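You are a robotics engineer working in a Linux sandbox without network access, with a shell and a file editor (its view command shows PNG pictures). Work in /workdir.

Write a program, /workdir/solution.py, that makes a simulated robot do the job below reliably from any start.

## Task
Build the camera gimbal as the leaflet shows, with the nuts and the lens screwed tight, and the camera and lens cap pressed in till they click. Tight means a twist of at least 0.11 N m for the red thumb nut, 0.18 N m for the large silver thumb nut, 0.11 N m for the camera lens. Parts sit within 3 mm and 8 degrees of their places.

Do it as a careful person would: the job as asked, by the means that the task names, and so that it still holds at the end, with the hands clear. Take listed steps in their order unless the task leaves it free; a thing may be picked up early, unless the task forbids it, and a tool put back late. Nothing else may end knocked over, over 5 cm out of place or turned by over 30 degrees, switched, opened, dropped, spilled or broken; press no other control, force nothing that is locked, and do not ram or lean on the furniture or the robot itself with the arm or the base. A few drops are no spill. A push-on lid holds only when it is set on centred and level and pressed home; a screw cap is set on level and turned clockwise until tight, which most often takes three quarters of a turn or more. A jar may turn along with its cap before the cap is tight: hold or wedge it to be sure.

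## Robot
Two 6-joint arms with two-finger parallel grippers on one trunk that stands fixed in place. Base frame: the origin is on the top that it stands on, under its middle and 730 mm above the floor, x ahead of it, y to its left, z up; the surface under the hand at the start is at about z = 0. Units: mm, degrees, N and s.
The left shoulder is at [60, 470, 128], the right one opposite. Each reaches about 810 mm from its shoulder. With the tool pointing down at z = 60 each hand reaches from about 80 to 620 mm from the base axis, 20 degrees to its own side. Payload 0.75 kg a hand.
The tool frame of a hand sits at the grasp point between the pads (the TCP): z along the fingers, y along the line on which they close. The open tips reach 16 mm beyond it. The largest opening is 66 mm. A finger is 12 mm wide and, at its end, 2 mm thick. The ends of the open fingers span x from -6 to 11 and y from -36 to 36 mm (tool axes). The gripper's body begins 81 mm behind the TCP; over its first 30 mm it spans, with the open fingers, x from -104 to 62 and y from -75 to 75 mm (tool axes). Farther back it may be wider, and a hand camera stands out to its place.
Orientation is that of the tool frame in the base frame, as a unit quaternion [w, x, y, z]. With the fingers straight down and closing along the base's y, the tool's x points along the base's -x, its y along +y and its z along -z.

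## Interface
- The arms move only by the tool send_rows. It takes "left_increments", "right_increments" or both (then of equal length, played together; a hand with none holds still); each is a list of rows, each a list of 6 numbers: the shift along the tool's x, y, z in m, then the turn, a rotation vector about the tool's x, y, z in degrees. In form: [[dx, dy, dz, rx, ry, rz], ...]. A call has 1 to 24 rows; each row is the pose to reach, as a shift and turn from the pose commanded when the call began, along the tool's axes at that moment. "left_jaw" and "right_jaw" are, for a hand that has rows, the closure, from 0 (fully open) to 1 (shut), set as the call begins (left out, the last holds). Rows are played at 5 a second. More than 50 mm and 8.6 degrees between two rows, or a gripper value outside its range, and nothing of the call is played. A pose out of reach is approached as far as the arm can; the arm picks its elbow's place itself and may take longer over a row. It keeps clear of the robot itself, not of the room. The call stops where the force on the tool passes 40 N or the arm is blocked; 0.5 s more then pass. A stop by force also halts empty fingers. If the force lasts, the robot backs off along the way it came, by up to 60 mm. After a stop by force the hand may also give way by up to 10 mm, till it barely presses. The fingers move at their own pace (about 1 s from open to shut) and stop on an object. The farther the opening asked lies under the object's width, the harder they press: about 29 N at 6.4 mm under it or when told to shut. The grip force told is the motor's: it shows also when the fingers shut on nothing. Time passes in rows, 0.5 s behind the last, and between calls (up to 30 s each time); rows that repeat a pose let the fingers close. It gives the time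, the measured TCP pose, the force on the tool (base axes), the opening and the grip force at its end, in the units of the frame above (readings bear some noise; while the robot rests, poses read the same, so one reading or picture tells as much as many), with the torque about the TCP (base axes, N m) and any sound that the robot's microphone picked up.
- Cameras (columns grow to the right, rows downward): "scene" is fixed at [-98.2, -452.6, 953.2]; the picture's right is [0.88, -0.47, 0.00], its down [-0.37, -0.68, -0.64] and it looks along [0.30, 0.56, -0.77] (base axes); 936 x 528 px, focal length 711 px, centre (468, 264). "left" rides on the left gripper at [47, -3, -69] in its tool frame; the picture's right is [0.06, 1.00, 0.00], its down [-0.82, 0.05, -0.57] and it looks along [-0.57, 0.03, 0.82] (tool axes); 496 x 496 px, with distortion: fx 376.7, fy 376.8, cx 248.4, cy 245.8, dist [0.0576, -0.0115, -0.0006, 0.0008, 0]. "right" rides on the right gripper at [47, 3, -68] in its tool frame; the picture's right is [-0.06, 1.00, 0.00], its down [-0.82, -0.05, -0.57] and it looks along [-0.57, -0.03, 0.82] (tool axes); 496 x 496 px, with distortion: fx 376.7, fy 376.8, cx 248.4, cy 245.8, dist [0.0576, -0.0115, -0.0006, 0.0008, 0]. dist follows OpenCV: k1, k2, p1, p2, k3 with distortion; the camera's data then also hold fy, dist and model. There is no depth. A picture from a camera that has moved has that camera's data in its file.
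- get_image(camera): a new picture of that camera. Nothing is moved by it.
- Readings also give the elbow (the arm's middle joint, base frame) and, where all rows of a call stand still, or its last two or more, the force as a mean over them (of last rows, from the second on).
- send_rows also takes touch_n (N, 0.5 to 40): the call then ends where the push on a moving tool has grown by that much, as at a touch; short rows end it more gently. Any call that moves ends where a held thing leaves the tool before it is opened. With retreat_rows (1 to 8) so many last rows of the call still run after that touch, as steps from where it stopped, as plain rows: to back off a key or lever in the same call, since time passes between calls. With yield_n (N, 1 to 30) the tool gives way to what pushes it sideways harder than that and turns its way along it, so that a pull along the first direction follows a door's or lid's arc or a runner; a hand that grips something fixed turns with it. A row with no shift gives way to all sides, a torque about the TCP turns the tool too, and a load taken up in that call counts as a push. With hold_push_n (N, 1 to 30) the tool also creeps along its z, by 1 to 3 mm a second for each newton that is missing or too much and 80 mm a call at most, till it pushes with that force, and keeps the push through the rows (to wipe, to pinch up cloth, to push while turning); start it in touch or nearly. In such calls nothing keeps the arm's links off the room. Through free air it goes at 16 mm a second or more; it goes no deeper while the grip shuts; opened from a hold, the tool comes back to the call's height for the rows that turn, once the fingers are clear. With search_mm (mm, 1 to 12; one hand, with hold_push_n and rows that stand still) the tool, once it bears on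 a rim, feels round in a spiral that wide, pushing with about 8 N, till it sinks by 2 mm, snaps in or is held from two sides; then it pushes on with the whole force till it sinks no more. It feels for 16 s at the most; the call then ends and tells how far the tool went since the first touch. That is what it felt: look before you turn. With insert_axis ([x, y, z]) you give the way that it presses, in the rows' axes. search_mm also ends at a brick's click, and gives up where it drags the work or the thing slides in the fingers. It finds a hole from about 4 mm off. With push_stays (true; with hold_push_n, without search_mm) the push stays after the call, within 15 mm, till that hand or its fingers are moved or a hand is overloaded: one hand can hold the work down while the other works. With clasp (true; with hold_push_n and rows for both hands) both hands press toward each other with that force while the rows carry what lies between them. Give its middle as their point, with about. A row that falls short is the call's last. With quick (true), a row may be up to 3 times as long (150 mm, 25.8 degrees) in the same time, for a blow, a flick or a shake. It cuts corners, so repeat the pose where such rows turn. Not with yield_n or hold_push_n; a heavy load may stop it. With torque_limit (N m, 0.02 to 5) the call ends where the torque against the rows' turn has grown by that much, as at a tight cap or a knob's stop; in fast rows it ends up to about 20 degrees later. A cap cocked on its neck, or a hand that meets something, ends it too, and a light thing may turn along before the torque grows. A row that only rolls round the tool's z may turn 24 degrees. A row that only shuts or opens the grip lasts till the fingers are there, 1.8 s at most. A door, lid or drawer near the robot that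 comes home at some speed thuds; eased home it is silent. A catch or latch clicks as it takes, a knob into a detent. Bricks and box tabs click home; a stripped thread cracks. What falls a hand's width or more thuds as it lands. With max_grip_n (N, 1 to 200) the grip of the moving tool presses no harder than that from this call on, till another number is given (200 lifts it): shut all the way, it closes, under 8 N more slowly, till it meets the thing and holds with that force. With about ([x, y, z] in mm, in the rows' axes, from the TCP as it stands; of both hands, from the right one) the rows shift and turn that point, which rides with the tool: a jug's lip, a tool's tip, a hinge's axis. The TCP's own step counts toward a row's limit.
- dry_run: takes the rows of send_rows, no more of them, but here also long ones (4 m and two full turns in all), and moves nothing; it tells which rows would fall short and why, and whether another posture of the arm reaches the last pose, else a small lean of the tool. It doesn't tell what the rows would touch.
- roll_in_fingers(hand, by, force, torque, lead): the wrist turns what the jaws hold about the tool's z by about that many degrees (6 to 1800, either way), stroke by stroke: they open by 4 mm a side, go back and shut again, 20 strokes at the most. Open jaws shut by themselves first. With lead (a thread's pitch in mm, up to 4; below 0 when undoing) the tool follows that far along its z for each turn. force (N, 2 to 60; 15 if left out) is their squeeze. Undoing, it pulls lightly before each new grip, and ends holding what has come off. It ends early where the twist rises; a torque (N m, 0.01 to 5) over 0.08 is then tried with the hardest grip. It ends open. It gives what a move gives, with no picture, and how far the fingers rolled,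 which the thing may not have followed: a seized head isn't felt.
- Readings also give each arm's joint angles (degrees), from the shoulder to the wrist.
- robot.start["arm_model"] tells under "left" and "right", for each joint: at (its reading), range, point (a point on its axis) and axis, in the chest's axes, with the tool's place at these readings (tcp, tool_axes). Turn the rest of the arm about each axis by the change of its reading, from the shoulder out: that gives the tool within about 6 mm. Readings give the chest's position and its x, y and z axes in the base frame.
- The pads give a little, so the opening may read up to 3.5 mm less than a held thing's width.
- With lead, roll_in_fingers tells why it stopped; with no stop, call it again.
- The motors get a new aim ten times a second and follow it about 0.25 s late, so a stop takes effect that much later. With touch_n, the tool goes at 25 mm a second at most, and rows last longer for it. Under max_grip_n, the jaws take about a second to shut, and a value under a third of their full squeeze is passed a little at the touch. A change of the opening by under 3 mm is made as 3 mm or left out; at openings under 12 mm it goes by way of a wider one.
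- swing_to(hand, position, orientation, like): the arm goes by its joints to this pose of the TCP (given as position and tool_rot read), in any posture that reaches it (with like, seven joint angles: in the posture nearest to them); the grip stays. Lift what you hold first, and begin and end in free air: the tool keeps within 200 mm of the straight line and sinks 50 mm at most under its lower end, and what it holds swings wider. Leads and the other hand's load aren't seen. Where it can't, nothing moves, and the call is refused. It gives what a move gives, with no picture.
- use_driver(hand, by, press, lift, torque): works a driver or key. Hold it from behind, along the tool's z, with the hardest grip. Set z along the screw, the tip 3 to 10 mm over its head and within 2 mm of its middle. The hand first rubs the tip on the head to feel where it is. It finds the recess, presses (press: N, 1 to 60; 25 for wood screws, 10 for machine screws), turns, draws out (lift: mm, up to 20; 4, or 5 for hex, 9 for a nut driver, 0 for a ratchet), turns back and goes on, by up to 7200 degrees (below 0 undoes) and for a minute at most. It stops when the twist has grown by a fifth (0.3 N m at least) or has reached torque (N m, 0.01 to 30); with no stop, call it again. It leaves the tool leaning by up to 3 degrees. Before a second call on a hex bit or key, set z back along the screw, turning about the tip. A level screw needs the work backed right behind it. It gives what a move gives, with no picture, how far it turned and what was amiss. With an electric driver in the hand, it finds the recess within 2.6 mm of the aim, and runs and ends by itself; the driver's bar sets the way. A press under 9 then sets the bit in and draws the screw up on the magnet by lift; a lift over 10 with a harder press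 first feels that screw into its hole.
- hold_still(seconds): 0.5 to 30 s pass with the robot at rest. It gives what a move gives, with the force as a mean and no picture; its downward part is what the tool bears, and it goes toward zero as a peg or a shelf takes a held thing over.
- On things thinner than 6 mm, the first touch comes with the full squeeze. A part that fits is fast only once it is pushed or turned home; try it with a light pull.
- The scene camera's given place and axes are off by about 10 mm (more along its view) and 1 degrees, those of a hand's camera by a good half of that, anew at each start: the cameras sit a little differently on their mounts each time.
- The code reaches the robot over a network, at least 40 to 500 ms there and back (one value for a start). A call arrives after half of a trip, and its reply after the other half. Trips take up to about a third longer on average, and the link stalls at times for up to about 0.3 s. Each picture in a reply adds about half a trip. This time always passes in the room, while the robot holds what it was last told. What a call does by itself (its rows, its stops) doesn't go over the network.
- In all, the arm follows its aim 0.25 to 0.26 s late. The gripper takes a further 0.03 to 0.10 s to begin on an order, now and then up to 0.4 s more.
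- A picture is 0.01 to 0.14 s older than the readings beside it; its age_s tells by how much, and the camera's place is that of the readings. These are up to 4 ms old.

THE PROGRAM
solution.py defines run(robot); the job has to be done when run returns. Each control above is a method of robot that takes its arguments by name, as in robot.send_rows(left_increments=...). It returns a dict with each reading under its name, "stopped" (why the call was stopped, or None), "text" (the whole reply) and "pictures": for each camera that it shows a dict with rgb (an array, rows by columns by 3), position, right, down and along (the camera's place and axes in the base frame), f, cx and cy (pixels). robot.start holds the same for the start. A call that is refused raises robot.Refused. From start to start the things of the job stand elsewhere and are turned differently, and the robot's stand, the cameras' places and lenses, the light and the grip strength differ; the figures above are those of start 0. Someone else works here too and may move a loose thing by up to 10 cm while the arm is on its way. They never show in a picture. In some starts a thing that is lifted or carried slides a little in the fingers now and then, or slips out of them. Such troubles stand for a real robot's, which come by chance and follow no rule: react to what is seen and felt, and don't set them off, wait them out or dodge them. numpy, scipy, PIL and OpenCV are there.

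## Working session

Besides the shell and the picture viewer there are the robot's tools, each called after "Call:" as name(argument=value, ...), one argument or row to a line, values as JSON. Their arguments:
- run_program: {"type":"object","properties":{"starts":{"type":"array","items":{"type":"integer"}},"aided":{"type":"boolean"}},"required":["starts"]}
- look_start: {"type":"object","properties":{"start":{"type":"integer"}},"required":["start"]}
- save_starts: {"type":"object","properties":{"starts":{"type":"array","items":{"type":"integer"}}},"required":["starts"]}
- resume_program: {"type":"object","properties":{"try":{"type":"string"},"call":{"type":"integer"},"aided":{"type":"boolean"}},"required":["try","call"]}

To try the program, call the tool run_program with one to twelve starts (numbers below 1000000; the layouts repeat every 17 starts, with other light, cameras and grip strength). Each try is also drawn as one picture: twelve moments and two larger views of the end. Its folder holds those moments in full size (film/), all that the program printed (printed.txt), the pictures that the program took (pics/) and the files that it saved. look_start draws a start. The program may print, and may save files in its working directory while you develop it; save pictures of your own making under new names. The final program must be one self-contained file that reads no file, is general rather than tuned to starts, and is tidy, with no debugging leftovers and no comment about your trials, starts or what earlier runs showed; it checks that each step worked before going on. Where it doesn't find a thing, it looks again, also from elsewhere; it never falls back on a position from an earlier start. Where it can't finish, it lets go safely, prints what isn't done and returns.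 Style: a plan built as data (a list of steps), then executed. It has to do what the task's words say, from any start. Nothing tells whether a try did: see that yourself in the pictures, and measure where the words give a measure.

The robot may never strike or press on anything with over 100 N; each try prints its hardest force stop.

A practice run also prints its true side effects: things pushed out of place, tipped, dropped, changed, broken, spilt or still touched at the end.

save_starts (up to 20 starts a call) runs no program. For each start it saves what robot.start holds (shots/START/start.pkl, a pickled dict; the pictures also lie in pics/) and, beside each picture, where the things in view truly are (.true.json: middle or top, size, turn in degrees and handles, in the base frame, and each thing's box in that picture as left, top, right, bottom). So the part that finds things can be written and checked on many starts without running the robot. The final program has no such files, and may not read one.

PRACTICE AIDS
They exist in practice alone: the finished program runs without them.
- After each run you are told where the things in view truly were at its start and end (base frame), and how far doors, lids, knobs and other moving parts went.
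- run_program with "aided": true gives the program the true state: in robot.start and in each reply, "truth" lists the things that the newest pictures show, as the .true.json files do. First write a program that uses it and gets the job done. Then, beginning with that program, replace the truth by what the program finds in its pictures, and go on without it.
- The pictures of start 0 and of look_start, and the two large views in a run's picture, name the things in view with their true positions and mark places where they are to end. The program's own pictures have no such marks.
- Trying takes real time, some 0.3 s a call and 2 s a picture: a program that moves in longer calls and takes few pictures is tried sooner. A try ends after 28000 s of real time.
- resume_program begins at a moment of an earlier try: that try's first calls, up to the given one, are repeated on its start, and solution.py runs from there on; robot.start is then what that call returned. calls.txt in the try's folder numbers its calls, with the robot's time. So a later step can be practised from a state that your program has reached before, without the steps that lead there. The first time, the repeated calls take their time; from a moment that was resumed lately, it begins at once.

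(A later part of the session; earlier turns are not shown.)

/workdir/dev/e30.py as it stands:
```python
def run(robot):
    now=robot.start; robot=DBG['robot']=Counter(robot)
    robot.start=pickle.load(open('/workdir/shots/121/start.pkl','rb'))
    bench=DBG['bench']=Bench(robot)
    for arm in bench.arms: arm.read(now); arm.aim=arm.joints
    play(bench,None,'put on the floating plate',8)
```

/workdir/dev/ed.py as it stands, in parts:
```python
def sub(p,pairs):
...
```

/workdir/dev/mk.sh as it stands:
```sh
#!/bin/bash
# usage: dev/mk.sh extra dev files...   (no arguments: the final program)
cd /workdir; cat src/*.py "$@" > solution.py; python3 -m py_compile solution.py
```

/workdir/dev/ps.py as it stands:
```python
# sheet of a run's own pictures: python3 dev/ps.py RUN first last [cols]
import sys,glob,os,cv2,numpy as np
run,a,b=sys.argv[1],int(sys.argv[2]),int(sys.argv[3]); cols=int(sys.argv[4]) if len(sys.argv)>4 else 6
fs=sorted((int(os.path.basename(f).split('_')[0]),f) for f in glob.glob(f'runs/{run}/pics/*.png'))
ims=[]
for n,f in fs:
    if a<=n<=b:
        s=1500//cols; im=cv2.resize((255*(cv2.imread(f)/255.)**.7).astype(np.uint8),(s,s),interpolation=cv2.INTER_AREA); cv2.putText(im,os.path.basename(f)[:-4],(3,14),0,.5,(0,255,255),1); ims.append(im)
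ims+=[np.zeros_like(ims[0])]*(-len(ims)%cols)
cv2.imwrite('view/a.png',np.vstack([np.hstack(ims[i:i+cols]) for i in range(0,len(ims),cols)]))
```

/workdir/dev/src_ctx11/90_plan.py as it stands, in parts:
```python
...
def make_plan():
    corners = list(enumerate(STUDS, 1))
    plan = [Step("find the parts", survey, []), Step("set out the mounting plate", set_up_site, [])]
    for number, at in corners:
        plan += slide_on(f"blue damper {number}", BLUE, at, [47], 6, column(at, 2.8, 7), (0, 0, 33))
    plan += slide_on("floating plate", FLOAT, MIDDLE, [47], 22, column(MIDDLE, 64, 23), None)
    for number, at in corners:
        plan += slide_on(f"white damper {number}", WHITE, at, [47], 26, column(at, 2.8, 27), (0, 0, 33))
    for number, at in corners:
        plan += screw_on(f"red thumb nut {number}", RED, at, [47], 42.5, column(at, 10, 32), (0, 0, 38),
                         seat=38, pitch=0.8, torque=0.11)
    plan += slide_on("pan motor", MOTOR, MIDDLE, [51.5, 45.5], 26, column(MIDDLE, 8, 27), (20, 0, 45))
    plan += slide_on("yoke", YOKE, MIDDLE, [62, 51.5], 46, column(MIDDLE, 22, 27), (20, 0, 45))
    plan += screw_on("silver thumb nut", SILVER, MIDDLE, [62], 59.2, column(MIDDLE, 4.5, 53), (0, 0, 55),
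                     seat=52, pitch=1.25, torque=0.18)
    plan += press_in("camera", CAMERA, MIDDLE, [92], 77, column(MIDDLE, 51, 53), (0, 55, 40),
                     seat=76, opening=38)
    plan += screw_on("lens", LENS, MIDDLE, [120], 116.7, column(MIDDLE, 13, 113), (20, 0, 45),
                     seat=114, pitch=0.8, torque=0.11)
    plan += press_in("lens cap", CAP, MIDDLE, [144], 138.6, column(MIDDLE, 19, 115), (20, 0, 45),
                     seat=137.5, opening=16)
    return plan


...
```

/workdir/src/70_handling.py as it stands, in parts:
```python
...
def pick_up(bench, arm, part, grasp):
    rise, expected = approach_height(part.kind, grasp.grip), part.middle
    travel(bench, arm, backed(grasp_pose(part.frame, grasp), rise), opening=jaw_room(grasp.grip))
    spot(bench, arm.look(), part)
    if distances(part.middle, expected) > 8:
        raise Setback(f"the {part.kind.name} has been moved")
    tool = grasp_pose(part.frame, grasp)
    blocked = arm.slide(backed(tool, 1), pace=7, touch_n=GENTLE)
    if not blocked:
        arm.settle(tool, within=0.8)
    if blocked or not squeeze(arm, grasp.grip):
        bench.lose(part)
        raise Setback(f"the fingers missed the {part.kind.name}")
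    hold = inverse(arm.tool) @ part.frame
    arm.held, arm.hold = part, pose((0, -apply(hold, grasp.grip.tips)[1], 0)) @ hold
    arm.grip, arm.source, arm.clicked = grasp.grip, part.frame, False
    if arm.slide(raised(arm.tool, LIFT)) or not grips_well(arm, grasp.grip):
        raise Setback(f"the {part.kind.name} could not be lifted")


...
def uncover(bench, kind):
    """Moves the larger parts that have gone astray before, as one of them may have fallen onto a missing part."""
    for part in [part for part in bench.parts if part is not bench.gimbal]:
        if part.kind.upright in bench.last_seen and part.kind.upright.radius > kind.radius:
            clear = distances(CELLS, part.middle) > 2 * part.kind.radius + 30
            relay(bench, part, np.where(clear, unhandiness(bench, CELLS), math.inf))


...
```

Call:
resume_program(
  try="057_start121",
  call=199,
)

```text
start 121: the program ran to its end; ended at 709 s after 232 calls; force stops 0; side effects: none; picture: runs/061_start121/film.png
truly, at the start (base frame, mm): gimbal mounting plate middle [279.0, -20.0, 24.0], turned 140.0 degrees; tall blue damper middle [438.0, 136.0, 8.0], turned -17.0 degrees; short white damper middle [224.0, 280.0, 6.0], turned 76.0 degrees; tall blue damper middle [321.0, 200.0, 8.0], turned -145.0 degrees; short white damper middle [229.0, 230.0, 6.0], turned -54.0 degrees; tall blue damper middle [199.0, 343.0, 8.0], turned 150.0 degrees; short white damper middle [152.0, 159.0, 6.0], turned -164.0 degrees; tall blue damper middle [120.0, -43.0, 8.0], turned 146.0 degrees; short white damper middle [277.0, 264.0, 6.0], turned 49.0 degrees; floating plate middle [412.0, 230.0, 20.0], turned -90.0 degrees; pan motor middle [369.0, -160.0, 10.0], turned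 167.0 degrees; gimbal yoke middle [139.0, -254.0, 33.0], turned 160.0 degrees; red thumb nut middle [114.0, 248.0, 6.0], turned 34.0 degrees; red thumb nut middle [299.0, 313.0, 6.0], turned -94.0 degrees; red thumb nut middle [502.0, 312.0, 6.0], turned 95.0 degrees; red thumb nut middle [302.0, 421.0, 6.0], turned -18.0 degrees
truly, at the end (base frame, mm): gimbal mounting plate middle [279.0, -20.0, 24.0], turned 140.0 degrees; tall blue damper middle [438.0, 136.0, 8.0], turned -17.0 degrees; short white damper middle [224.0, 280.0, 6.0], turned 76.0 degrees; tall blue damper middle [321.0, 200.0, 8.0], turned -145.0 degrees; short white damper middle [229.0, 230.0, 6.0], turned -54.0 degrees; tall blue damper middle [199.0, 343.0, 8.0], turned 150.0 degrees; short white damper middle [152.0, 159.0, 6.0], turned -164.0 degrees; tall blue damper middle [120.0, -43.0, 8.0], turned 146.0 degrees; short white damper middle [277.0, 264.0, 6.0], turned 49.0 degrees; floating plate middle [291.0, 414.0, 20.0], turned -80.0 degrees; pan motor middle [369.0, -160.0, 10.0], turned 167.0 degrees; gimbal yoke middle [139.0, -254.0, 33.0], turned 160.0 degrees; red thumb nut middle [436.0, 367.0, 6.0], turned -65.0 degrees; red thumb nut middle [267.0, 139.0, 6.0], turned -91.0 degrees; red thumb nut middle [350.0, 331.0, 6.0], turned 11.0 degrees; red thumb nut middle [375.0, 414.0, 6.0], turned 100.0 degrees
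uncover: parts have been moved
uncover: the red thumb nut is not where it was
uncover: the floating plate is not where it was
search True
True
```

```bash
cd /workdir && python3 - <<'EOF'
import sys; sys.path.insert(0,'dev')
from ed import sub
sub('src/70_handling.py',[('part.kind.upright.radius > kind.radius:','part.kind.upright.radius > kind.radius + 2:')])
EOF
for d in runs/0[345]*; do n=$(wc -l < $d/calls.txt 2>/dev/null); if [ "${n:-0}" -gt 1300 ]; then echo "$(basename $d) $(grep -h -i 'left the tool\|could not be lifted\|shifted' $d/printed.txt | sed 's/the left hand was stopped on its way: stopped in//; s/the right hand was stopped on its way: stopped in//; s/(left hand): the held thing left the tool.*/SLIP/; s/(right hand): the held thing left the tool.*/SLIP/; s/put on the //; s/set out the mounting plate/SETUP/; s/: the .* has shifted in the fingers/ slid/; s/could not be lifted/NOLIFT/' | tr '\n' '|' | cut -c1-170)"; fi; done | awk 'NF>1' ; ls -d runs/0[345]* | wc -l
```

```text
042_start9 floating plate: the floating plate NOLIFT|red thumb nut 2 slid|pan motor: the pan motor NOLIFT|
048_start34 white damper 4:  row 8 SLIP|
048_start41 SETUP: the floating plate NOLIFT|pan motor:  row 8 SLIP|
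048_start45 camera slid|
048_start49 camera:  row 7 SLIP|
048_start50 SETUP: the floating plate NOLIFT|camera slid|camera:  row 5 SLIP|
052_start59 blue damper 1 slid|floating plate:  row 8 SLIP|
054_start103 camera slid|lens slid|
054_start107 floating plate slid|floating plate slid|floating plate slid|pan motor slid|
054_start108 floating plate slid|
054_start111 floating plate:  row 1 SLIP|red thumb nut 4 slid|pan motor slid|
057_start112 red thumb nut 2 slid|lens slid|
057_start115 lens slid|
057_start118 SETUP: the floating plate NOLIFT|floating plate slid|
057_start119 SETUP:  row 3 SLIP|camera: the camera NOLIFT|
057_start121 SETUP:  row 9 SLIP|
059_start121 blue damper 3 slid|
100
```

```bash
cd /workdir && for d in runs/054_start101 runs/054_start107 runs/054_start108 runs/054_start111 runs/052_start59; do echo "== $d"; cut -c1-150 $d/printed.txt | head -8; done; grep -n -B6 -A6 "left the tool" runs/052_start59/log.txt | cut -c1-200 | head -40
```

```text
== runs/054_start101
set out the mounting plate: the left hand was stopped on its way: stopped in row 14 (left hand): the held thing left the tool; the commanded pose is n
put on the blue damper 3: the gimbal is not where it was
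put on the blue damper 3: no room for the hand to fit the blue damper 3
put on the blue damper 3: no room for the hand to fit the blue damper 3
put on the blue damper 3: no room for the hand to fit the blue damper 3
put on the blue damper 3: no room for the hand to fit the blue damper 3
put on the blue damper 3: no room for the hand to fit the blue damper 3
put on the blue damper 3: no room for the hand to fit the blue damper 3
== runs/054_start107
set out the mounting plate: the floating plate is not where it was
put on the floating plate: the floating plate has shifted in the fingers
put on the floating plate: the floating plate has shifted in the fingers
put on the floating plate: the floating plate has shifted in the fingers
put on the pan motor: the pan motor has shifted in the fingers
The gimbal is built.
== runs/054_start108
put on the floating plate: the floating plate has shifted in the fingers
put on the red thumb nut 2: the red thumb nut is not where it was
The gimbal is built.
== runs/054_start111
put on the floating plate: the left hand was stopped on its way: stopped in row 1 (left hand): the held thing left the tool; the commanded pose is now
put on the red thumb nut 4: the red thumb nut has shifted in the fingers
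put on the pan motor: the pan motor has shifted in the fingers
The gimbal is built.
== runs/052_start59
put on the blue damper 1: the blue damper has shifted in the fingers
put on the floating plate: the left hand was stopped on its way: stopped in row 8 (left hand): the held thing left the tool; the commanded pose is now
DONE
154-[498 788s] STEP put on the floating plate
155-[501 790s]   fit spot q 0.75 n 525 at [263.5  198.39  -0.  ] moved [ 0.19 -0.61 -0.  ] [ 0.  0. -0.]
156-[501 790s]   fit find_axis q 0.52 n 90 at [263.72 198.36  -0.  ] moved [ 0.22 -0.04 -0.  ] [ 0.   0.  -0.2]
157-[505 794s]   fit spot q 0.77 n 289 at [448.82 146.07  -0.  ] moved [ 0.32 -0.06 -0.  ] [-0.  0. -0.]
158-[508 800s]   settle 2 None
159-[510 804s]  picked floating plate by left lean 0 at [449. 146.] tcp [450.16 147.88  55.9 ] tilt 0.6 q6 -40 w 13.8 Fz -3.5 Mz -0.04 part [447.19 148.07  27.  ]
160:[512 807s]   > send_rows {} ['stopped in row 8 (left hand): the held thing left the tool; the commanded pose is now the measured one']
161:[512 807s] PRINT put on the floating plate: the left hand was stopped on its way: stopped in row 8 (left hand): the held thing left the tool; the commanded pose is now the measured one
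162-[522 816s]   found floating plate/1 [364. 157.  25.] yaw 76 true [([364.0, 160.0, 26.0], -103.0, 6, [0.0, 52.0])]
163-[522 816s]  search done floating plate True 4
164-[525 825s]   fit spot q 0.74 n 520 at [263.5 198.5  -0. ] moved [ 0.    0.11 -0.  ] [ 0.   0.  -0.1]
165-[525 825s]   fit find_axis q 0.54 n 90 at [263.65 198.43  -0.  ] moved [ 0.15 -0.07 -0.  ] [ 0.   0.  -0.1]
166-[533 834s]   fit spot q 0.71 n 338 at [364.23 159.72   6.35] moved [-0.2   0.59  1.2 ] [0.  0.2 0.1]
167-[535 839s]   settle 1 None
```

```bash
cd /workdir && dev/mk.sh && awk 'length>120' solution.py; cp solution.py dev/final_v3.py; timeout 560 python3 dev/fake.py 18 21 25 45 2>&1 | tail -8 | cut -c1-200
```

```text
  File "/workdir/dev/fake.py", line 59, in <module>
    if not attempt(b,step,(Setback,)): ok=False; break
           ~~~~~~~^^^^^^^^^^^^^^^^^^^
  File "<string>", line 1923, in attempt
  File "/workdir/dev/fake.py", line 47, in screw_tight
    start,last=free_sweep(bench,fitting,pose(axis[:3, 3] + [0, 0, seat + grip.tips[2] + TIPS[2]], tool_rotation(0)),grip.width+7)
               ~~~~~~~~~~^^^^^^^^^^^^^^^^^^^^^^^^^^^^^^^^^^^^^^^^^^^^^^^^^^^^^^^^^^^^^^^^^^^^^^^^^^^^^^^^^^^^^^^^^^^^^^^^^^^^^^^^
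TypeError: free_sweep() missing 1 required positional argument: 'near'
```

```bash
cd /workdir && sed -i 's/tool_rotation(0)),grip.width+7)/tool_rotation(0)),grip.width+7,0)/' dev/fake.py && timeout 560 python3 dev/fake.py 18 21 2>&1 | tail -4 | cut -c1-200; cmp solution.py dev/final_v3.py && echo same
```

```text
18 OK 20s [384. 426.] 30 whiL15 redL15 panR15 yokR silR camR lenR lenL15
21 OK 29s [384. 366.] 31 bluL15 whiL15 redL15 panR-15 yokR silR camR15 lenR-15 lenR
same
```

Call:
run_program(
  starts=[124,125,126,127,128,129,130,131,132,133,134,135],
)

```text
start 124: the program ran to its end; ended at 3263 s after 1839 calls; force stops 0; side effects: none; picture: runs/062_start124/film.png
truly, at the start (base frame, mm): gimbal mounting plate middle [257.0, 59.0, 24.0], turned 63.0 degrees; tall blue damper middle [384.0, 151.0, 8.0], turned 122.0 degrees; short white damper middle [259.0, -100.0, 6.0], turned -175.0 degrees; tall blue damper middle [135.0, -33.0, 8.0], turned -17.0 degrees; short white damper middle [435.0, -7.0, 6.0], turned 161.0 degrees; tall blue damper middle [151.0, 141.0, 8.0], turned 125.0 degrees; short white damper middle [153.0, 335.0, 6.0], turned -170.0 degrees; tall blue damper middle [78.0, 103.0, 8.0], turned -72.0 degrees; short white damper middle [198.0, 210.0, 6.0], turned -34.0 degrees; floating plate middle [364.0, 364.0, 20.0], turned 51.0 degrees; pan motor middle [237.0, -198.0, 10.0], turned -2.0 degrees; gimbal yoke middle [519.0, -304.0, 33.0], turned -38.0 degrees; red thumb nut middle [410.0, 106.0, 6.0], turned -107.0 degrees; red thumb nut middle [287.0, 187.0, 6.0], turned 99.0 degrees; red thumb nut middle [208.0, 421.0, 6.0], turned 147.0 degrees; red thumb nut middle [133.0, 212.0, 6.0], turned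 55.0 degrees
truly, at the end (base frame, mm): gimbal mounting plate middle [338.0, 352.0, 24.0], turned 101.0 degrees; short white damper middle [311.0, 301.0, 32.0], turned -95.0 degrees; short white damper middle [294.0, 390.0, 32.0], turned -22.0 degrees; floating plate middle [338.0, 352.0, 42.0], turned 101.0 degrees; pan motor middle [338.0, 352.0, 36.0], turned 99.0 degrees; gimbal yoke middle [338.0, 352.0, 79.0], turned -80.0 degrees; red thumb nut middle [311.0, 300.0, 44.0], turned -81.0 degrees; red thumb nut middle [293.0, 390.0, 44.0], turned 73.0 degrees; red thumb nut middle [382.0, 314.0, 44.0], turned 113.0 degrees; red thumb nut middle [364.0, 404.0, 44.0], turned 128.0 degrees; survey camera middle [338.0, 352.0, 98.0], turned 100.0 degrees; camera lens middle [338.0, 352.0, 129.0], turned 28.0 degrees; lens cap middle [338.0, 352.0, 142.0], turned 35.0 degrees; red scrap tray middle [420.0, -480.0, 11.0], turned -90.0 degrees; propeller blade middle [305.0, -604.0, 67.0], turned 90.0 degrees; cracked propeller blade middle [214.0, -518.0, 5.0], turned -87.0 degrees
put on the blue damper 4: the blue damper is not where it was
The gimbal is built.

start 125: the program ran to its end; ended at 6078 s after 4140 calls; force stops 0; side effects: none; picture: runs/062_start125/film.png
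truly, at the start (base frame, mm): gimbal mounting plate middle [365.0, 16.0, 24.0], turned -86.0 degrees; tall blue damper middle [132.0, 154.0, 8.0], turned 87.0 degrees; short white damper middle [250.0, -103.0, 6.0], turned -174.0 degrees; tall blue damper middle [454.0, 306.0, 8.0], turned 151.0 degrees; short white damper middle [357.0, -115.0, 6.0], turned -112.0 degrees; tall blue damper middle [306.0, 333.0, 8.0], turned -5.0 degrees; short white damper middle [165.0, 251.0, 6.0], turned 175.0 degrees; tall blue damper middle [286.0, 377.0, 8.0], turned 94.0 degrees; short white damper middle [299.0, 156.0, 6.0], turned 136.0 degrees; floating plate middle [404.0, 163.0, 20.0], turned -23.0 degrees; pan motor middle [455.0, -185.0, 10.0], turned 86.0 degrees; gimbal yoke middle [72.0, -137.0, 33.0], turned -167.0 degrees; red thumb nut middle [238.0, -7.0, 6.0], turned 172.0 degrees; red thumb nut middle [407.0, -110.0, 6.0], turned -76.0 degrees; red thumb nut middle [248.0, 284.0, 6.0], turned -163.0 degrees; red thumb nut middle [291.0, 239.0, 6.0], turned 69.0 degrees
truly, at the end (base frame, mm): gimbal mounting plate middle [439.0, 184.0, 44.0], turned -40.0 degrees; tall blue damper middle [132.0, 154.0, 8.0], turned 87.0 degrees; short white damper middle [250.0, -103.0, 6.0], turned -174.0 degrees; tall blue damper middle [273.0, 197.0, 8.0], turned 131.0 degrees; short white damper middle [357.0, -115.0, 6.0], turned -112.0 degrees; tall blue damper middle [224.0, 207.0, 8.0], turned -24.0 degrees; short white damper middle [165.0, 251.0, 6.0], turned 175.0 degrees; tall blue damper middle [246.0, 159.0, 8.0], turned -10.0 degrees; short white damper middle [299.0, 156.0, 6.0], turned 136.0 degrees; floating plate middle [404.0, 163.0, 20.0],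 turned -23.0 degrees; pan motor middle [455.0, -185.0, 10.0], turned 86.0 degrees; gimbal yoke middle [72.0, -137.0, 33.0], turned -167.0 degrees; red thumb nut middle [238.0, -7.0, 6.0], turned 172.0 degrees; red thumb nut middle [407.0, -110.0, 6.0], turned -76.0 degrees; red thumb nut middle [248.0, 284.0, 6.0], turned -163.0 degrees; red thumb nut middle [291.0, 239.0, 6.0], turned 69.0 degrees
set out the mounting plate: the left hand was stopped on its way: stopped in row 10 (left hand): the held thing left the tool; the commanded pose is now the measured one
set out the mounting plate: the mounting plate is nowhere to be seen
set out the mounting plate: the mounting plate is nowhere to be seen
set out the mounting plate: the mounting plate is nowhere to be seen
set out the mounting plate: the mounting plate is nowhere to be seen
set out the mounting plate: the mounting plate is nowhere to be seen
set out the mounting plate: the mounting plate is nowhere to be seen
set out the mounting plate: the mounting plate is nowhere to be seen
set out the mounting plate: the mounting plate is nowhere to be seen
set out the mounting plate: the mounting plate is nowhere to be seen
set out the mounting plate: the mounting plate is nowhere to be seen
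set out the mounting plate: the mounting plate is nowhere to be seen
Not done: set out the mounting plate; put on the blue damper 1; put on the blue damper 2; put on the blue damper 3; put on the blue damper 4; put on the floating plate; put on the white damper 1; put on the white damper 2; put on the white damper 3; put on the white damper 4; put on the red thumb nut 1; tighten the red thumb nut 1; put on the red thumb nut 2; tighten the red thumb nut 2; put on the red thumb nut 3; tighten the red thumb nut 3; put on the red thumb nut 4; tighten the red thumb nut 4; put on the pan motor; put on the yoke; put on the silver thumb nut; tighten the silver thumb nut; put on the camera; press the camera home; put on the lens; tighten the lens; put on the lens cap; press the lens cap home

start 126: the program ran to its end; ended at 2919 s after 1784 calls; force stops 0; side effects: none; picture: runs/062_start126/film.png
truly, at the start (base frame, mm): gimbal mounting plate middle [327.0, -53.0, 24.0], turned 141.0 degrees; tall blue damper middle [131.0, -138.0, 8.0], turned 156.0 degrees; short white damper middle [186.0, -57.0, 6.0], turned -101.0 degrees; tall blue damper middle [306.0, 222.0, 8.0], turned -102.0 degrees; short white damper middle [159.0, 21.0, 6.0], turned -18.0 degrees; tall blue damper middle [135.0, 120.0, 8.0], turned -76.0 degrees; short white damper middle [308.0, 125.0, 6.0], turned 131.0 degrees; tall blue damper middle [138.0, 338.0, 8.0], turned 15.0 degrees; short white damper middle [229.0, 185.0, 6.0], turned -175.0 degrees; floating plate middle [416.0, 229.0, 20.0], turned -87.0 degrees; pan motor middle [133.0, -214.0, 10.0], turned 50.0 degrees; red thumb nut middle [188.0, 369.0, 6.0], turned 83.0 degrees; red thumb nut middle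 [257.0, 335.0, 6.0], turned -153.0 degrees; red thumb nut middle [115.0, 193.0, 6.0], turned 71.0 degrees; red thumb nut middle [340.0, 77.0, 6.0], turned 23.0 degrees; large silver thumb nut middle [246.0, 82.0, 7.0], turned 54.0 degrees
truly, at the end (base frame, mm): gimbal mounting plate middle [373.0, 364.0, 24.0], turned 100.0 degrees; short white damper middle [346.0, 313.0, 32.0], turned 111.0 degrees; short white damper middle [330.0, 403.0, 32.0], turned -124.0 degrees; floating plate middle [373.0, 364.0, 42.0], turned 100.0 degrees; pan motor middle [373.0, 364.0, 36.0], turned 121.0 degrees; gimbal yoke middle [373.0, 364.0, 79.0], turned 102.0 degrees; red thumb nut middle [417.0, 325.0, 44.0], turned -146.0 degrees; red thumb nut middle [346.0, 312.0, 44.0], turned -35.0 degrees; red thumb nut middle [400.0, 416.0, 44.0], turned -172.0 degrees; red thumb nut middle [330.0, 403.0, 44.0], turned 36.0 degrees; survey camera middle [373.0, 364.0, 98.0], turned 102.0 degrees; camera lens middle [373.0, 364.0, 129.0], turned 95.0 degrees; lens cap middle [373.0, 364.0, 142.0], turned -91.0 degrees; red scrap tray middle [420.0, -480.0, 11.0], turned -90.0 degrees; propeller blade middle [305.0, -604.0, 67.0], turned 90.0 degrees; cracked propeller blade middle [214.0, -518.0, 5.0], turned -87.0 degrees
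set out the mounting plate: parts have been moved
The gimbal is built.

start 127: the program ran to its end; ended at 3294 s after 1744 calls; force stops 0; side effects: none; picture: runs/062_start127/film.png
truly, at the start (base frame, mm): gimbal mounting plate middle [268.0, -150.0, 24.0], turned -104.0 degrees; tall blue damper middle [463.0, -48.0, 8.0], turned -143.0 degrees; short white damper middle [383.0, 221.0, 6.0], turned -29.0 degrees; tall blue damper middle [534.0, 275.0, 8.0], turned -172.0 degrees; short white damper middle [280.0, 18.0, 6.0], turned -157.0 degrees; tall blue damper middle [304.0, -23.0, 8.0], turned 82.0 degrees; short white damper middle [218.0, 17.0, 6.0], turned 78.0 degrees; tall blue damper middle [389.0, 269.0, 8.0], turned 162.0 degrees; short white damper middle [411.0, 359.0, 6.0], turned -33.0 degrees; floating plate middle [462.0, 230.0, 20.0], turned -90.0 degrees; pan motor middle [382.0, -7.0, 10.0], turned -125.0 degrees; gimbal yoke middle [411.0, -150.0, 33.0], turned -64.0 degrees; red thumb nut middle [115.0, -20.0, 6.0], turned 133.0 degrees; red thumb nut middle [294.0, 181.0, 6.0], turned 147.0 degrees; red thumb nut middle [290.0, 124.0, 6.0], turned 82.0 degrees; red thumb nut middle [268.0, 248.0, 6.0], turned 53.0 degrees
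truly, at the end (base frame, mm): gimbal mounting plate middle [245.0, 212.0, 24.0], turned -118.0 degrees; tall blue damper middle [256.0, 155.0, 14.0], turned -154.0 degrees; short white damper middle [298.0, 236.0, 32.0], turned -36.0 degrees; short white damper middle [192.0, 189.0, 32.0], turned -145.0 degrees; tall blue damper middle [192.0, 188.0, 14.0], turned 93.0 degrees; short white damper middle [256.0, 155.0, 32.0], turned 96.0 degrees; short white damper middle [235.0, 269.0, 32.0], turned -61.0 degrees; floating plate middle [245.0, 212.0, 42.0], turned -118.0 degrees; pan motor middle [245.0, 212.0, 36.0], turned -93.0 degrees; gimbal yoke middle [245.0, 212.0, 79.0], turned 62.0 degrees; red thumb nut middle [256.0, 155.0, 44.0], turned -120.0 degrees; red thumb nut middle [235.0, 270.0, 44.0], turned 138.0 degrees; red thumb nut middle [298.0, 236.0, 44.0], turned 67.0 degrees; red thumb nut middle [192.0, 188.0, 44.0], turned 17.0 degrees; survey camera middle [245.0, 212.0, 98.0], turned 62.0 degrees; camera lens middle [245.0, 212.0, 129.0], turned 131.0 degrees
set out the mounting plate: the left hand was stopped on its way: stopped in row 4 (left hand): the held thing left the tool; the commanded pose is now the measured one
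The gimbal is built.

start 128: the program ran to its end; ended at 2657 s after 1591 calls; force stops 0; side effects: none; picture: runs/062_start128/film.png
truly, at the start (base frame, mm): gimbal mounting plate middle [360.0, 180.0, 24.0], turned -90.0 degrees; tall blue damper middle [269.0, 201.0, 8.0], turned 144.0 degrees; short white damper middle [362.0, 72.0, 6.0], turned 68.0 degrees; tall blue damper middle [407.0, 288.0, 8.0], turned 145.0 degrees; short white damper middle [246.0, 162.0, 6.0], turned -78.0 degrees; tall blue damper middle [176.0, 534.0, 8.0], turned 41.0 degrees; short white damper middle [241.0, 329.0, 6.0], turned 92.0 degrees; tall blue damper middle [185.0, 258.0, 8.0], turned 167.0 degrees; short white damper middle [388.0, 355.0, 6.0], turned -12.0 degrees; floating plate middle [433.0, 540.0, 20.0], turned 51.0 degrees; pan motor middle [275.0, -2.0, 10.0], turned 8.0 degrees; gimbal yoke middle [202.0, 70.0, 33.0], turned -17.0 degrees; red thumb nut middle [288.0, 279.0, 6.0], turned 96.0 degrees; red thumb nut middle [246.0, 279.0, 6.0], turned 119.0 degrees; red thumb nut middle [434.0, 86.0, 6.0], turned -174.0 degrees; red thumb nut middle [193.0, 447.0, 6.0], turned -83.0 degrees
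truly, at the end (base frame, mm): gimbal mounting plate middle [346.0, 228.0, 24.0], turned -77.0 degrees; tall blue damper middle [300.0, 264.0, 14.0], turned 177.0 degrees; short white damper middle [391.0, 192.0, 32.0], turned 83.0 degrees; short white damper middle [300.0, 264.0, 32.0], turned -66.0 degrees; tall blue damper middle [391.0, 192.0, 14.0], turned -37.0 degrees; short white damper middle [321.0, 175.0, 32.0], turned 75.0 degrees; tall blue damper middle [321.0, 175.0, 14.0], turned 180.0 degrees; floating plate middle [346.0, 228.0, 42.0], turned 103.0 degrees; pan motor middle [347.0, 228.0, 36.0], turned 11.0 degrees; gimbal yoke middle [346.0, 228.0, 79.0], turned 103.0 degrees; red thumb nut middle [300.0, 264.0, 44.0], turned 67.0 degrees; red thumb nut middle [370.0, 281.0, 44.0], turned 106.0 degrees; red thumb nut middle [321.0, 175.0, 44.0], turned 169.0 degrees; red thumb nut middle [391.0, 191.0, 44.0], turned -79.0 degrees; large silver thumb nut middle [346.0, 228.0, 58.0], turned 24.0 degrees; survey camera middle [346.0, 228.0, 98.0], turned 103.0 degrees
The gimbal is built.

start 129: the program ran to its end; ended at 3373 s after 1852 calls; force stops 0; side effects: none; picture: runs/062_start129/film.png
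truly, at the start (base frame, mm): gimbal mounting plate middle [330.0, 97.0, 24.0], turned -25.0 degrees; tall blue damper middle [247.0, 199.0, 8.0], turned -41.0 degrees; short white damper middle [272.0, 247.0, 6.0], turned 169.0 degrees; tall blue damper middle [339.0, 479.0, 8.0], turned 7.0 degrees; short white damper middle [153.0, 58.0, 6.0], turned 142.0 degrees; tall blue damper middle [177.0, 308.0, 8.0], turned 56.0 degrees; short white damper middle [313.0, 310.0, 6.0], turned -23.0 degrees; tall blue damper middle [199.0, 425.0, 8.0], turned -137.0 degrees; short white damper middle [124.0, 266.0, 6.0], turned 136.0 degrees; floating plate middle [407.0, 337.0, 20.0], turned -85.0 degrees; pan motor middle [113.0, -65.0, 10.0], turned -145.0 degrees; gimbal yoke middle [96.0, -137.0, 33.0], turned 164.0 degrees; red thumb nut middle [429.0, -31.0, 6.0], turned 39.0 degrees; red thumb nut middle [88.0, 124.0, 6.0], turned -40.0 degrees; red thumb nut middle [421.0, 239.0, 6.0], turned -39.0 degrees; red thumb nut middle [269.0, 366.0, 6.0], turned -137.0 degrees
truly, at the end (base frame, mm): gimbal mounting plate middle [311.0, 188.0, 24.0], turned 2.0 degrees; tall blue damper middle [266.0, 151.0, 14.0], turned -26.0 degrees; short white damper middle [263.0, 223.0, 32.0], turned 173.0 degrees; short white damper middle [358.0, 155.0, 32.0], turned -55.0 degrees; tall blue damper middle [357.0, 154.0, 14.0], turned 138.0 degrees; short white damper middle [266.0, 151.0, 32.0], turned -47.0 degrees; short white damper middle [355.0, 226.0, 32.0], turned -64.0 degrees; floating plate middle [311.0, 188.0, 42.0], turned 2.0 degrees; pan motor middle [311.0, 188.0, 36.0], turned -14.0 degrees; gimbal yoke middle [311.0, 188.0, 79.0], turned 3.0 degrees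; red thumb nut middle [355.0, 226.0, 44.0], turned 32.0 degrees; red thumb nut middle [266.0, 151.0, 44.0], turned 39.0 degrees; red thumb nut middle [263.0, 223.0, 44.0], turned -22.0 degrees; red thumb nut middle [358.0, 154.0, 44.0], turned -171.0 degrees; large silver thumb nut middle [311.0, 188.0, 58.0], turned -166.0 degrees; survey camera middle [311.0, 188.0, 98.0], turned -177.0 degrees
put on the floating plate: the floating plate has shifted in the fingers
put on the yoke: the right hand was stopped on its way: stopped in row 8 (right hand): the held thing left the tool; the commanded pose is now the measured one
put on the camera: the camera has shifted in the fingers
The gimbal is built.

start 130: the program ran to its end; ended at 3242 s after 1657 calls; force stops 0; side effects: none; picture: runs/062_start130/film.png
truly, at the start (base frame, mm): gimbal mounting plate middle [403.0, 173.0, 24.0], turned 94.0 degrees; tall blue damper middle [122.0, 83.0, 8.0], turned -24.0 degrees; short white damper middle [436.0, 456.0, 6.0], turned -169.0 degrees; short white damper middle [268.0, 207.0, 6.0], turned -30.0 degrees; tall blue damper middle [276.0, 260.0, 8.0], turned 132.0 degrees; short white damper middle [245.0, 127.0, 6.0], turned 100.0 degrees; tall blue damper middle [155.0, 172.0, 8.0], turned 159.0 degrees; short white damper middle [199.0, 216.0, 6.0], turned -72.0 degrees; floating plate middle [407.0, 365.0, 20.0], turned -95.0 degrees; pan motor middle [133.0, -78.0, 10.0], turned 108.0 degrees; gimbal yoke middle [76.0, 159.0, 33.0], turned 163.0 degrees; red thumb nut middle [300.0, 157.0, 6.0], turned -81.0 degrees; red thumb nut middle [121.0, 4.0, 6.0], turned 119.0 degrees; red thumb nut middle [230.0, 271.0, 6.0],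 turned -5.0 degrees; large silver thumb nut middle [213.0, -274.0, 7.0], turned 153.0 degrees; survey camera middle [328.0, 38.0, 22.0], turned 90.0 degrees
truly, at the end (base frame, mm): gimbal mounting plate middle [322.0, 361.0, 24.0], turned 90.0 degrees; short white damper middle [286.0, 315.0, 32.0], turned -50.0 degrees; floating plate middle [322.0, 360.0, 42.0], turned -90.0 degrees; pan motor middle [322.0, 360.0, 36.0], turned 118.0 degrees; gimbal yoke middle [322.0, 361.0, 79.0], turned 90.0 degrees; red thumb nut middle [286.0, 407.0, 44.0], turned -75.0 degrees; red thumb nut middle [358.0, 315.0, 44.0], turned -83.0 degrees; red thumb nut middle [286.0, 315.0, 44.0], turned -79.0 degrees; red thumb nut middle [358.0, 407.0, 44.0], turned 5.0 degrees; survey camera middle [322.0, 361.0, 98.0], turned 90.0 degrees; camera lens middle [322.0, 361.0, 129.0], turned 9.0 degrees; lens cap middle [322.0, 361.0, 142.0], turned -133.0 degrees; propeller blade middle [305.0, -504.0, 67.0], turned 90.0 degrees; spinner cap middle [305.0, -600.0, 94.0], turned -90.0 degrees; hub plate middle [305.0, -600.0, 80.0], turned -90.0 degrees; red scrap tray middle [420.0, -380.0, 11.0], turned -90.0 degrees
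The gimbal is built.

start 131: the program ran to its end; ended at 2611 s after 1658 calls; force stops 0; side effects: none; picture: runs/062_start131/film.png
truly, at the start (base frame, mm): gimbal mounting plate middle [447.0, 9.0, 24.0], turned 4.0 degrees; tall blue damper middle [508.0, 378.0, 8.0], turned 32.0 degrees; short white damper middle [303.0, 196.0, 6.0], turned -88.0 degrees; tall blue damper middle [415.0, 120.0, 8.0], turned -43.0 degrees; short white damper middle [222.0, 501.0, 6.0], turned 73.0 degrees; tall blue damper middle [252.0, 291.0, 8.0], turned 176.0 degrees; short white damper middle [332.0, 140.0, 6.0], turned 123.0 degrees; tall blue damper middle [231.0, 105.0, 8.0], turned -171.0 degrees; short white damper middle [310.0, 444.0, 6.0], turned 23.0 degrees; floating plate middle [395.0, 269.0, 20.0], turned -79.0 degrees; pan motor middle [300.0, -11.0, 10.0], turned 155.0 degrees; gimbal yoke middle [240.0, -108.0, 33.0], turned 127.0 degrees; red thumb nut middle [189.0, 126.0, 6.0], turned -114.0 degrees; red thumb nut middle [200.0, 350.0, 6.0], turned -29.0 degrees; red thumb nut middle [179.0, 171.0, 6.0], turned -169.0 degrees; red thumb nut middle [261.0, 339.0, 6.0], turned 33.0 degrees
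truly, at the end (base frame, mm): gimbal mounting plate middle [369.0, 392.0, 24.0], turned 96.0 degrees; tall blue damper middle [338.0, 342.0, 14.0], turned -5.0 degrees; short white damper middle [328.0, 433.0, 32.0], turned -47.0 degrees; tall blue damper middle [409.0, 350.0, 14.0], turned -27.0 degrees; short white damper middle [409.0, 350.0, 32.0], turned 41.0 degrees; short white damper middle [339.0, 342.0, 32.0], turned 142.0 degrees; floating plate middle [368.0, 392.0, 42.0], turned -84.0 degrees; pan motor middle [368.0, 393.0, 36.0], turned -139.0 degrees; gimbal yoke middle [369.0, 392.0, 79.0], turned -84.0 degrees; red thumb nut middle [400.0, 441.0, 44.0], turned -91.0 degrees; red thumb nut middle [410.0, 350.0, 44.0], turned 29.0 degrees; red thumb nut middle [328.0, 433.0, 44.0], turned -138.0 degrees; red thumb nut middle [338.0, 342.0, 44.0], turned 15.0 degrees; large silver thumb nut middle [368.0, 392.0, 58.0], turned -165.0 degrees; survey camera middle [369.0, 392.0, 98.0], turned -84.0 degrees; camera lens middle [369.0, 392.0, 129.0], turned 166.0 degrees
put on the blue damper 3: the blue damper is not where it was
The gimbal is built.

start 132: the program ran to its end; ended at 2912 s after 1783 calls; force stops 0; side effects: none; picture: runs/062_start132/film.png
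truly, at the start (base frame, mm): gimbal mounting plate middle [376.0, 136.0, 24.0], turned -99.0 degrees; short white damper middle [243.0, 99.0, 6.0], turned -46.0 degrees; tall blue damper middle [428.0, -49.0, 8.0], turned 91.0 degrees; short white damper middle [376.0, 242.0, 6.0], turned -149.0 degrees; tall blue damper middle [105.0, 242.0, 8.0], turned -121.0 degrees; tall blue damper middle [318.0, 342.0, 8.0], turned 152.0 degrees; short white damper middle [240.0, 354.0, 6.0], turned -140.0 degrees; floating plate middle [462.0, 280.0, 20.0], turned -90.0 degrees; pan motor middle [346.0, -204.0, 10.0], turned -86.0 degrees; gimbal yoke middle [296.0, -72.0, 33.0], turned 57.0 degrees; red thumb nut middle [186.0, 127.0, 6.0], turned 135.0 degrees; red thumb nut middle [193.0, 57.0, 6.0], turned -41.0 degrees; red thumb nut middle [341.0, 24.0, 6.0], turned -54.0 degrees; red thumb nut middle [159.0, 309.0, 6.0], turned 48.0 degrees; large silver thumb nut middle [438.0, 11.0, 7.0], turned 119.0 degrees; survey camera middle [111.0, -1.0, 22.0], turned -51.0 degrees
truly, at the end (base frame, mm): gimbal mounting plate middle [279.0, 229.0, 24.0], turned -122.0 degrees; tall blue damper middle [223.0, 208.0, 14.0], turned 163.0 degrees; short white damper middle [333.0, 248.0, 32.0], turned -17.0 degrees; tall blue damper middle [284.0, 171.0, 14.0], turned 100.0 degrees; short white damper middle [272.0, 286.0, 32.0], turned -154.0 degrees; short white damper middle [285.0, 171.0, 32.0], turned -130.0 degrees; short white damper middle [224.0, 209.0, 32.0], turned -165.0 degrees; floating plate middle [278.0, 228.0, 42.0], turned -122.0 degrees; pan motor middle [278.0, 228.0, 36.0], turned -7.0 degrees; gimbal yoke middle [278.0, 228.0, 79.0], turned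 58.0 degrees; red thumb nut middle [272.0, 287.0, 44.0], turned 137.0 degrees; red thumb nut middle [333.0, 249.0, 44.0], turned -35.0 degrees; red thumb nut middle [285.0, 171.0, 44.0], turned -102.0 degrees; red thumb nut middle [224.0, 209.0, 44.0], turned 118.0 degrees; survey camera middle [278.0, 228.0, 98.0], turned -122.0 degrees; camera lens middle [278.0, 228.0, 129.0], turned 114.0 degrees
put on the lens cap: the right hand was stopped on its way: stopped in row 14 (right hand): the held thing left the tool; the commanded pose is now the measured one
The gimbal is built.

start 133: the program ran to its end; ended at 2928 s after 1662 calls; force stops 0; side effects: none; picture: runs/062_start133/film.png
truly, at the start (base frame, mm): gimbal mounting plate middle [397.0, -38.0, 24.0], turned 66.0 degrees; tall blue damper middle [167.0, 234.0, 8.0], turned 136.0 degrees; short white damper middle [288.0, -87.0, 6.0], turned 127.0 degrees; tall blue damper middle [508.0, 73.0, 8.0], turned 35.0 degrees; short white damper middle [162.0, 285.0, 6.0], turned 59.0 degrees; tall blue damper middle [266.0, 356.0, 8.0], turned 43.0 degrees; short white damper middle [260.0, 86.0, 6.0], turned 25.0 degrees; tall blue damper middle [536.0, 306.0, 8.0], turned 95.0 degrees; short white damper middle [301.0, -36.0, 6.0], turned -90.0 degrees; floating plate middle [433.0, 177.0, 20.0], turned 88.0 degrees; pan motor middle [456.0, -242.0, 10.0], turned 94.0 degrees; gimbal yoke middle [377.0, 81.0, 33.0], turned -2.0 degrees; red thumb nut middle [285.0, 129.0, 6.0], turned 130.0 degrees; red thumb nut middle [501.0, 14.0, 6.0], turned -166.0 degrees; red thumb nut middle [352.0, 236.0, 6.0], turned -152.0 degrees; red thumb nut middle [73.0, 137.0, 6.0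], turned 9.0 degrees
truly, at the end (base frame, mm): gimbal mounting plate middle [381.0, 361.0, 24.0], turned 58.0 degrees; short white damper middle [387.0, 304.0, 32.0], turned -173.0 degrees; short white damper middle [375.0, 419.0, 32.0], turned 83.0 degrees; short white damper middle [326.0, 342.0, 32.0], turned -22.0 degrees; floating plate middle [381.0, 362.0, 42.0], turned 58.0 degrees; pan motor middle [381.0, 361.0, 36.0], turned 173.0 degrees; gimbal yoke middle [381.0, 361.0, 79.0], turned 58.0 degrees; red thumb nut middle [436.0, 381.0, 44.0], turned 148.0 degrees; red thumb nut middle [387.0, 303.0, 44.0], turned 4.0 degrees; red thumb nut middle [375.0, 419.0, 44.0], turned -154.0 degrees; red thumb nut middle [326.0, 341.0, 44.0], turned 61.0 degrees; survey camera middle [381.0, 361.0, 98.0], turned -122.0 degrees; camera lens middle [381.0, 361.0, 129.0], turned 148.0 degrees; lens cap middle [381.0, 361.0, 143.0], turned 47.0 degrees; propeller blade middle [355.0, -604.0, 67.0], turned 90.0 degrees; cracked propeller blade middle [264.0, -518.0, 5.0], turned -87.0 degrees
put on the white damper 3: the white damper is not where it was
put on the white damper 3: the white damper is not where it was
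The gimbal is built.

start 134: the program ran to its end; ended at 3402 s after 1808 calls; force stops 0; side effects: none; picture: runs/062_start134/film.png
truly, at the start (base frame, mm): gimbal mounting plate middle [128.0, 267.0, 24.0], turned -92.0 degrees; tall blue damper middle [451.0, 131.0, 8.0], turned 7.0 degrees; short white damper middle [301.0, 140.0, 6.0], turned 20.0 degrees; tall blue damper middle [128.0, 22.0, 8.0], turned -112.0 degrees; short white damper middle [436.0, 54.0, 6.0], turned -77.0 degrees; tall blue damper middle [102.0, 85.0, 8.0], turned 17.0 degrees; short white damper middle [414.0, 216.0, 6.0], turned 147.0 degrees; tall blue damper middle [172.0, 394.0, 8.0], turned -27.0 degrees; short white damper middle [320.0, 451.0, 6.0], turned -120.0 degrees; floating plate middle [439.0, 357.0, 20.0], turned -52.0 degrees; pan motor middle [354.0, -135.0, 10.0], turned -127.0 degrees; gimbal yoke middle [115.0, -132.0, 33.0], turned -84.0 degrees; red thumb nut middle [502.0, 162.0, 6.0], turned 44.0 degrees; red thumb nut middle [322.0, 78.0, 6.0], turned 20.0 degrees; red thumb nut middle [402.0, 116.0, 6.0], turned 58.0 degrees; red thumb nut middle [180.0, -24.0, 6.0], turned 20.0 degrees
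truly, at the end (base frame, mm): gimbal mounting plate middle [283.0, 242.0, 24.0], turned 21.0 degrees; short white damper middle [312.0, 291.0, 32.0], turned -44.0 degrees; short white damper middle [227.0, 258.0, 32.0], turned 127.0 degrees; floating plate middle [282.0, 241.0, 42.0], turned -159.0 degrees; pan motor middle [282.0, 241.0, 36.0], turned -96.0 degrees; gimbal yoke middle [282.0, 241.0, 79.0], turned 21.0 degrees; red thumb nut middle [339.0, 225.0, 44.0], turned -2.0 degrees; red thumb nut middle [253.0, 191.0, 44.0], turned -28.0 degrees; red thumb nut middle [227.0, 258.0, 44.0], turned 14.0 degrees; red thumb nut middle [312.0, 292.0, 44.0], turned 69.0 degrees; survey camera middle [282.0, 241.0, 98.0], turned 21.0 degrees; camera lens middle [282.0, 241.0, 129.0], turned 119.0 degrees; lens cap middle [282.0, 241.0, 142.0], turned 131.0 degrees; propeller blade middle [355.0, -604.0, 67.0], turned 90.0 degrees; cracked propeller blade middle [264.0, -518.0, 5.0], turned -87.0 degrees; red scrap tray middle [470.0, -480.0, 11.0], turned -90.0 degrees
The gimbal is built.

start 135: the program ran to its end; ended at 3088 s after 1783 calls; force stops 0; side effects: none; picture: runs/062_start135/film.png
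truly, at the start (base frame, mm): gimbal mounting plate middle [339.0, 42.0, 24.0], turned -106.0 degrees; tall blue damper middle [147.0, -6.0, 8.0], turned 16.0 degrees; short white damper middle [287.0, 267.0, 6.0], turned -33.0 degrees; tall blue damper middle [278.0, -70.0, 8.0], turned -67.0 degrees; short white damper middle [123.0, 87.0, 6.0], turned 161.0 degrees; tall blue damper middle [294.0, 366.0, 8.0], turned 3.0 degrees; short white damper middle [181.0, 126.0, 6.0], turned -116.0 degrees; tall blue damper middle [205.0, 86.0, 8.0], turned -163.0 degrees; short white damper middle [347.0, 288.0, 6.0], turned -42.0 degrees; floating plate middle [458.0, 235.0, 20.0], turned -92.0 degrees; pan motor middle [318.0, -217.0, 10.0], turned 153.0 degrees; gimbal yoke middle [413.0, -173.0, 33.0], turned 151.0 degrees; red thumb nut middle [262.0, 186.0, 6.0], turned 157.0 degrees; red thumb nut middle [221.0, 266.0, 6.0], turned 147.0 degrees; red thumb nut middle [447.0, 17.0, 6.0], turned 54.0 degrees; red thumb nut middle [359.0, 150.0, 6.0], turned -64.0 degrees
truly, at the end (base frame, mm): gimbal mounting plate middle [365.0, 349.0, 24.0], turned -63.0 degrees; tall blue damper middle [354.0, 292.0, 14.0], turned 142.0 degrees; short white damper middle [376.0, 406.0, 32.0], turned -6.0 degrees; tall blue damper middle [313.0, 373.0, 14.0], turned 10.0 degrees; short white damper middle [354.0, 292.0, 32.0], turned -82.0 degrees; short white damper middle [313.0, 373.0, 32.0], turned -35.0 degrees; floating plate middle [366.0, 348.0, 42.0], turned 117.0 degrees; pan motor middle [366.0, 348.0, 36.0], turned -151.0 degrees; gimbal yoke middle [366.0, 349.0, 79.0], turned -63.0 degrees; red thumb nut middle [312.0, 373.0, 44.0], turned 151.0 degrees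; red thumb nut middle [376.0, 406.0, 44.0], turned 165.0 degrees; red thumb nut middle [418.0, 324.0, 44.0], turned 70.0 degrees; red thumb nut middle [354.0, 291.0, 44.0], turned -74.0 degrees; large silver thumb nut middle [366.0, 348.0, 58.0], turned 45.0 degrees; survey camera middle [366.0, 349.0, 98.0], turned -63.0 degrees; camera lens middle [366.0, 349.0, 129.0], turned -167.0 degrees
put on the lens: the lens has shifted in the fingers
The gimbal is built.
```

View /workdir/runs/062_start125/film.png

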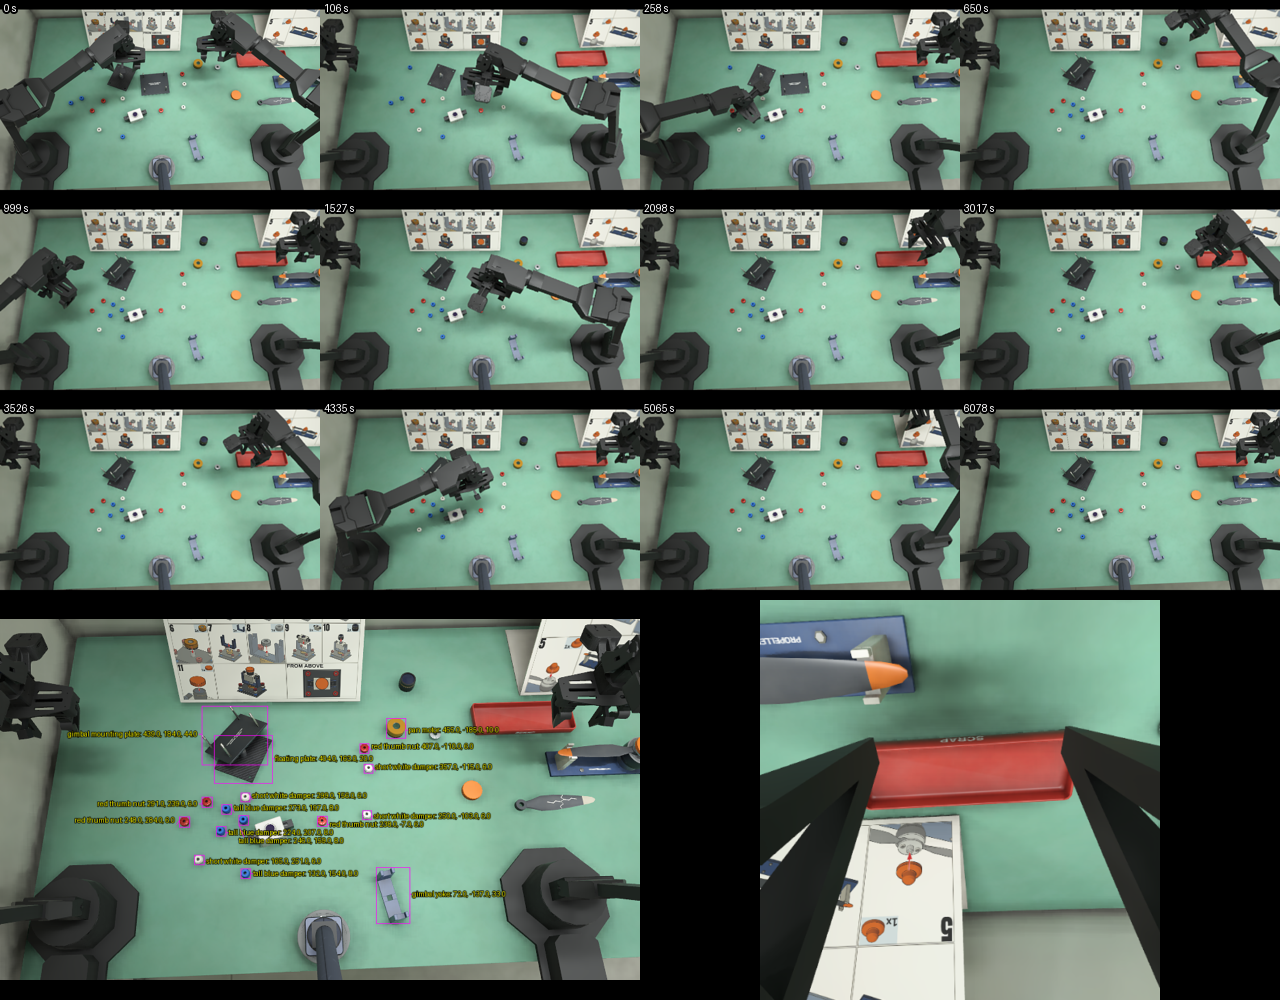

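```bash
cd /workdir; ls runs/062_start125/pics | grep png | sort -n | awk -F_ '{printf "%s%s ",$1,substr($2,1,1)}' | cut -c180-520
```

```text
 127r 132r 135r 181l 184l 200l 206l 209l 228l 234l 237l 254l 259l 263l 284l 288l 292l 297l 302l 306l 311l 315l 320l 324l 328l 333l 337l 341l 347l 352l 356l 360l 366l 370l 374l 378l 382l 386l 391l 395l 399l 404l 410l 416l 420l 429r 433r 437r 444l 452r 456r 463l 470r 476r 480r 484r 489r 494r 498r 503r 510r 514r 519r 523r 527r 532r 537r 541r 
```

```bash
cd /workdir && python3 dev/ps.py 062_start125 284 360 6
```

```text
(no output)
```

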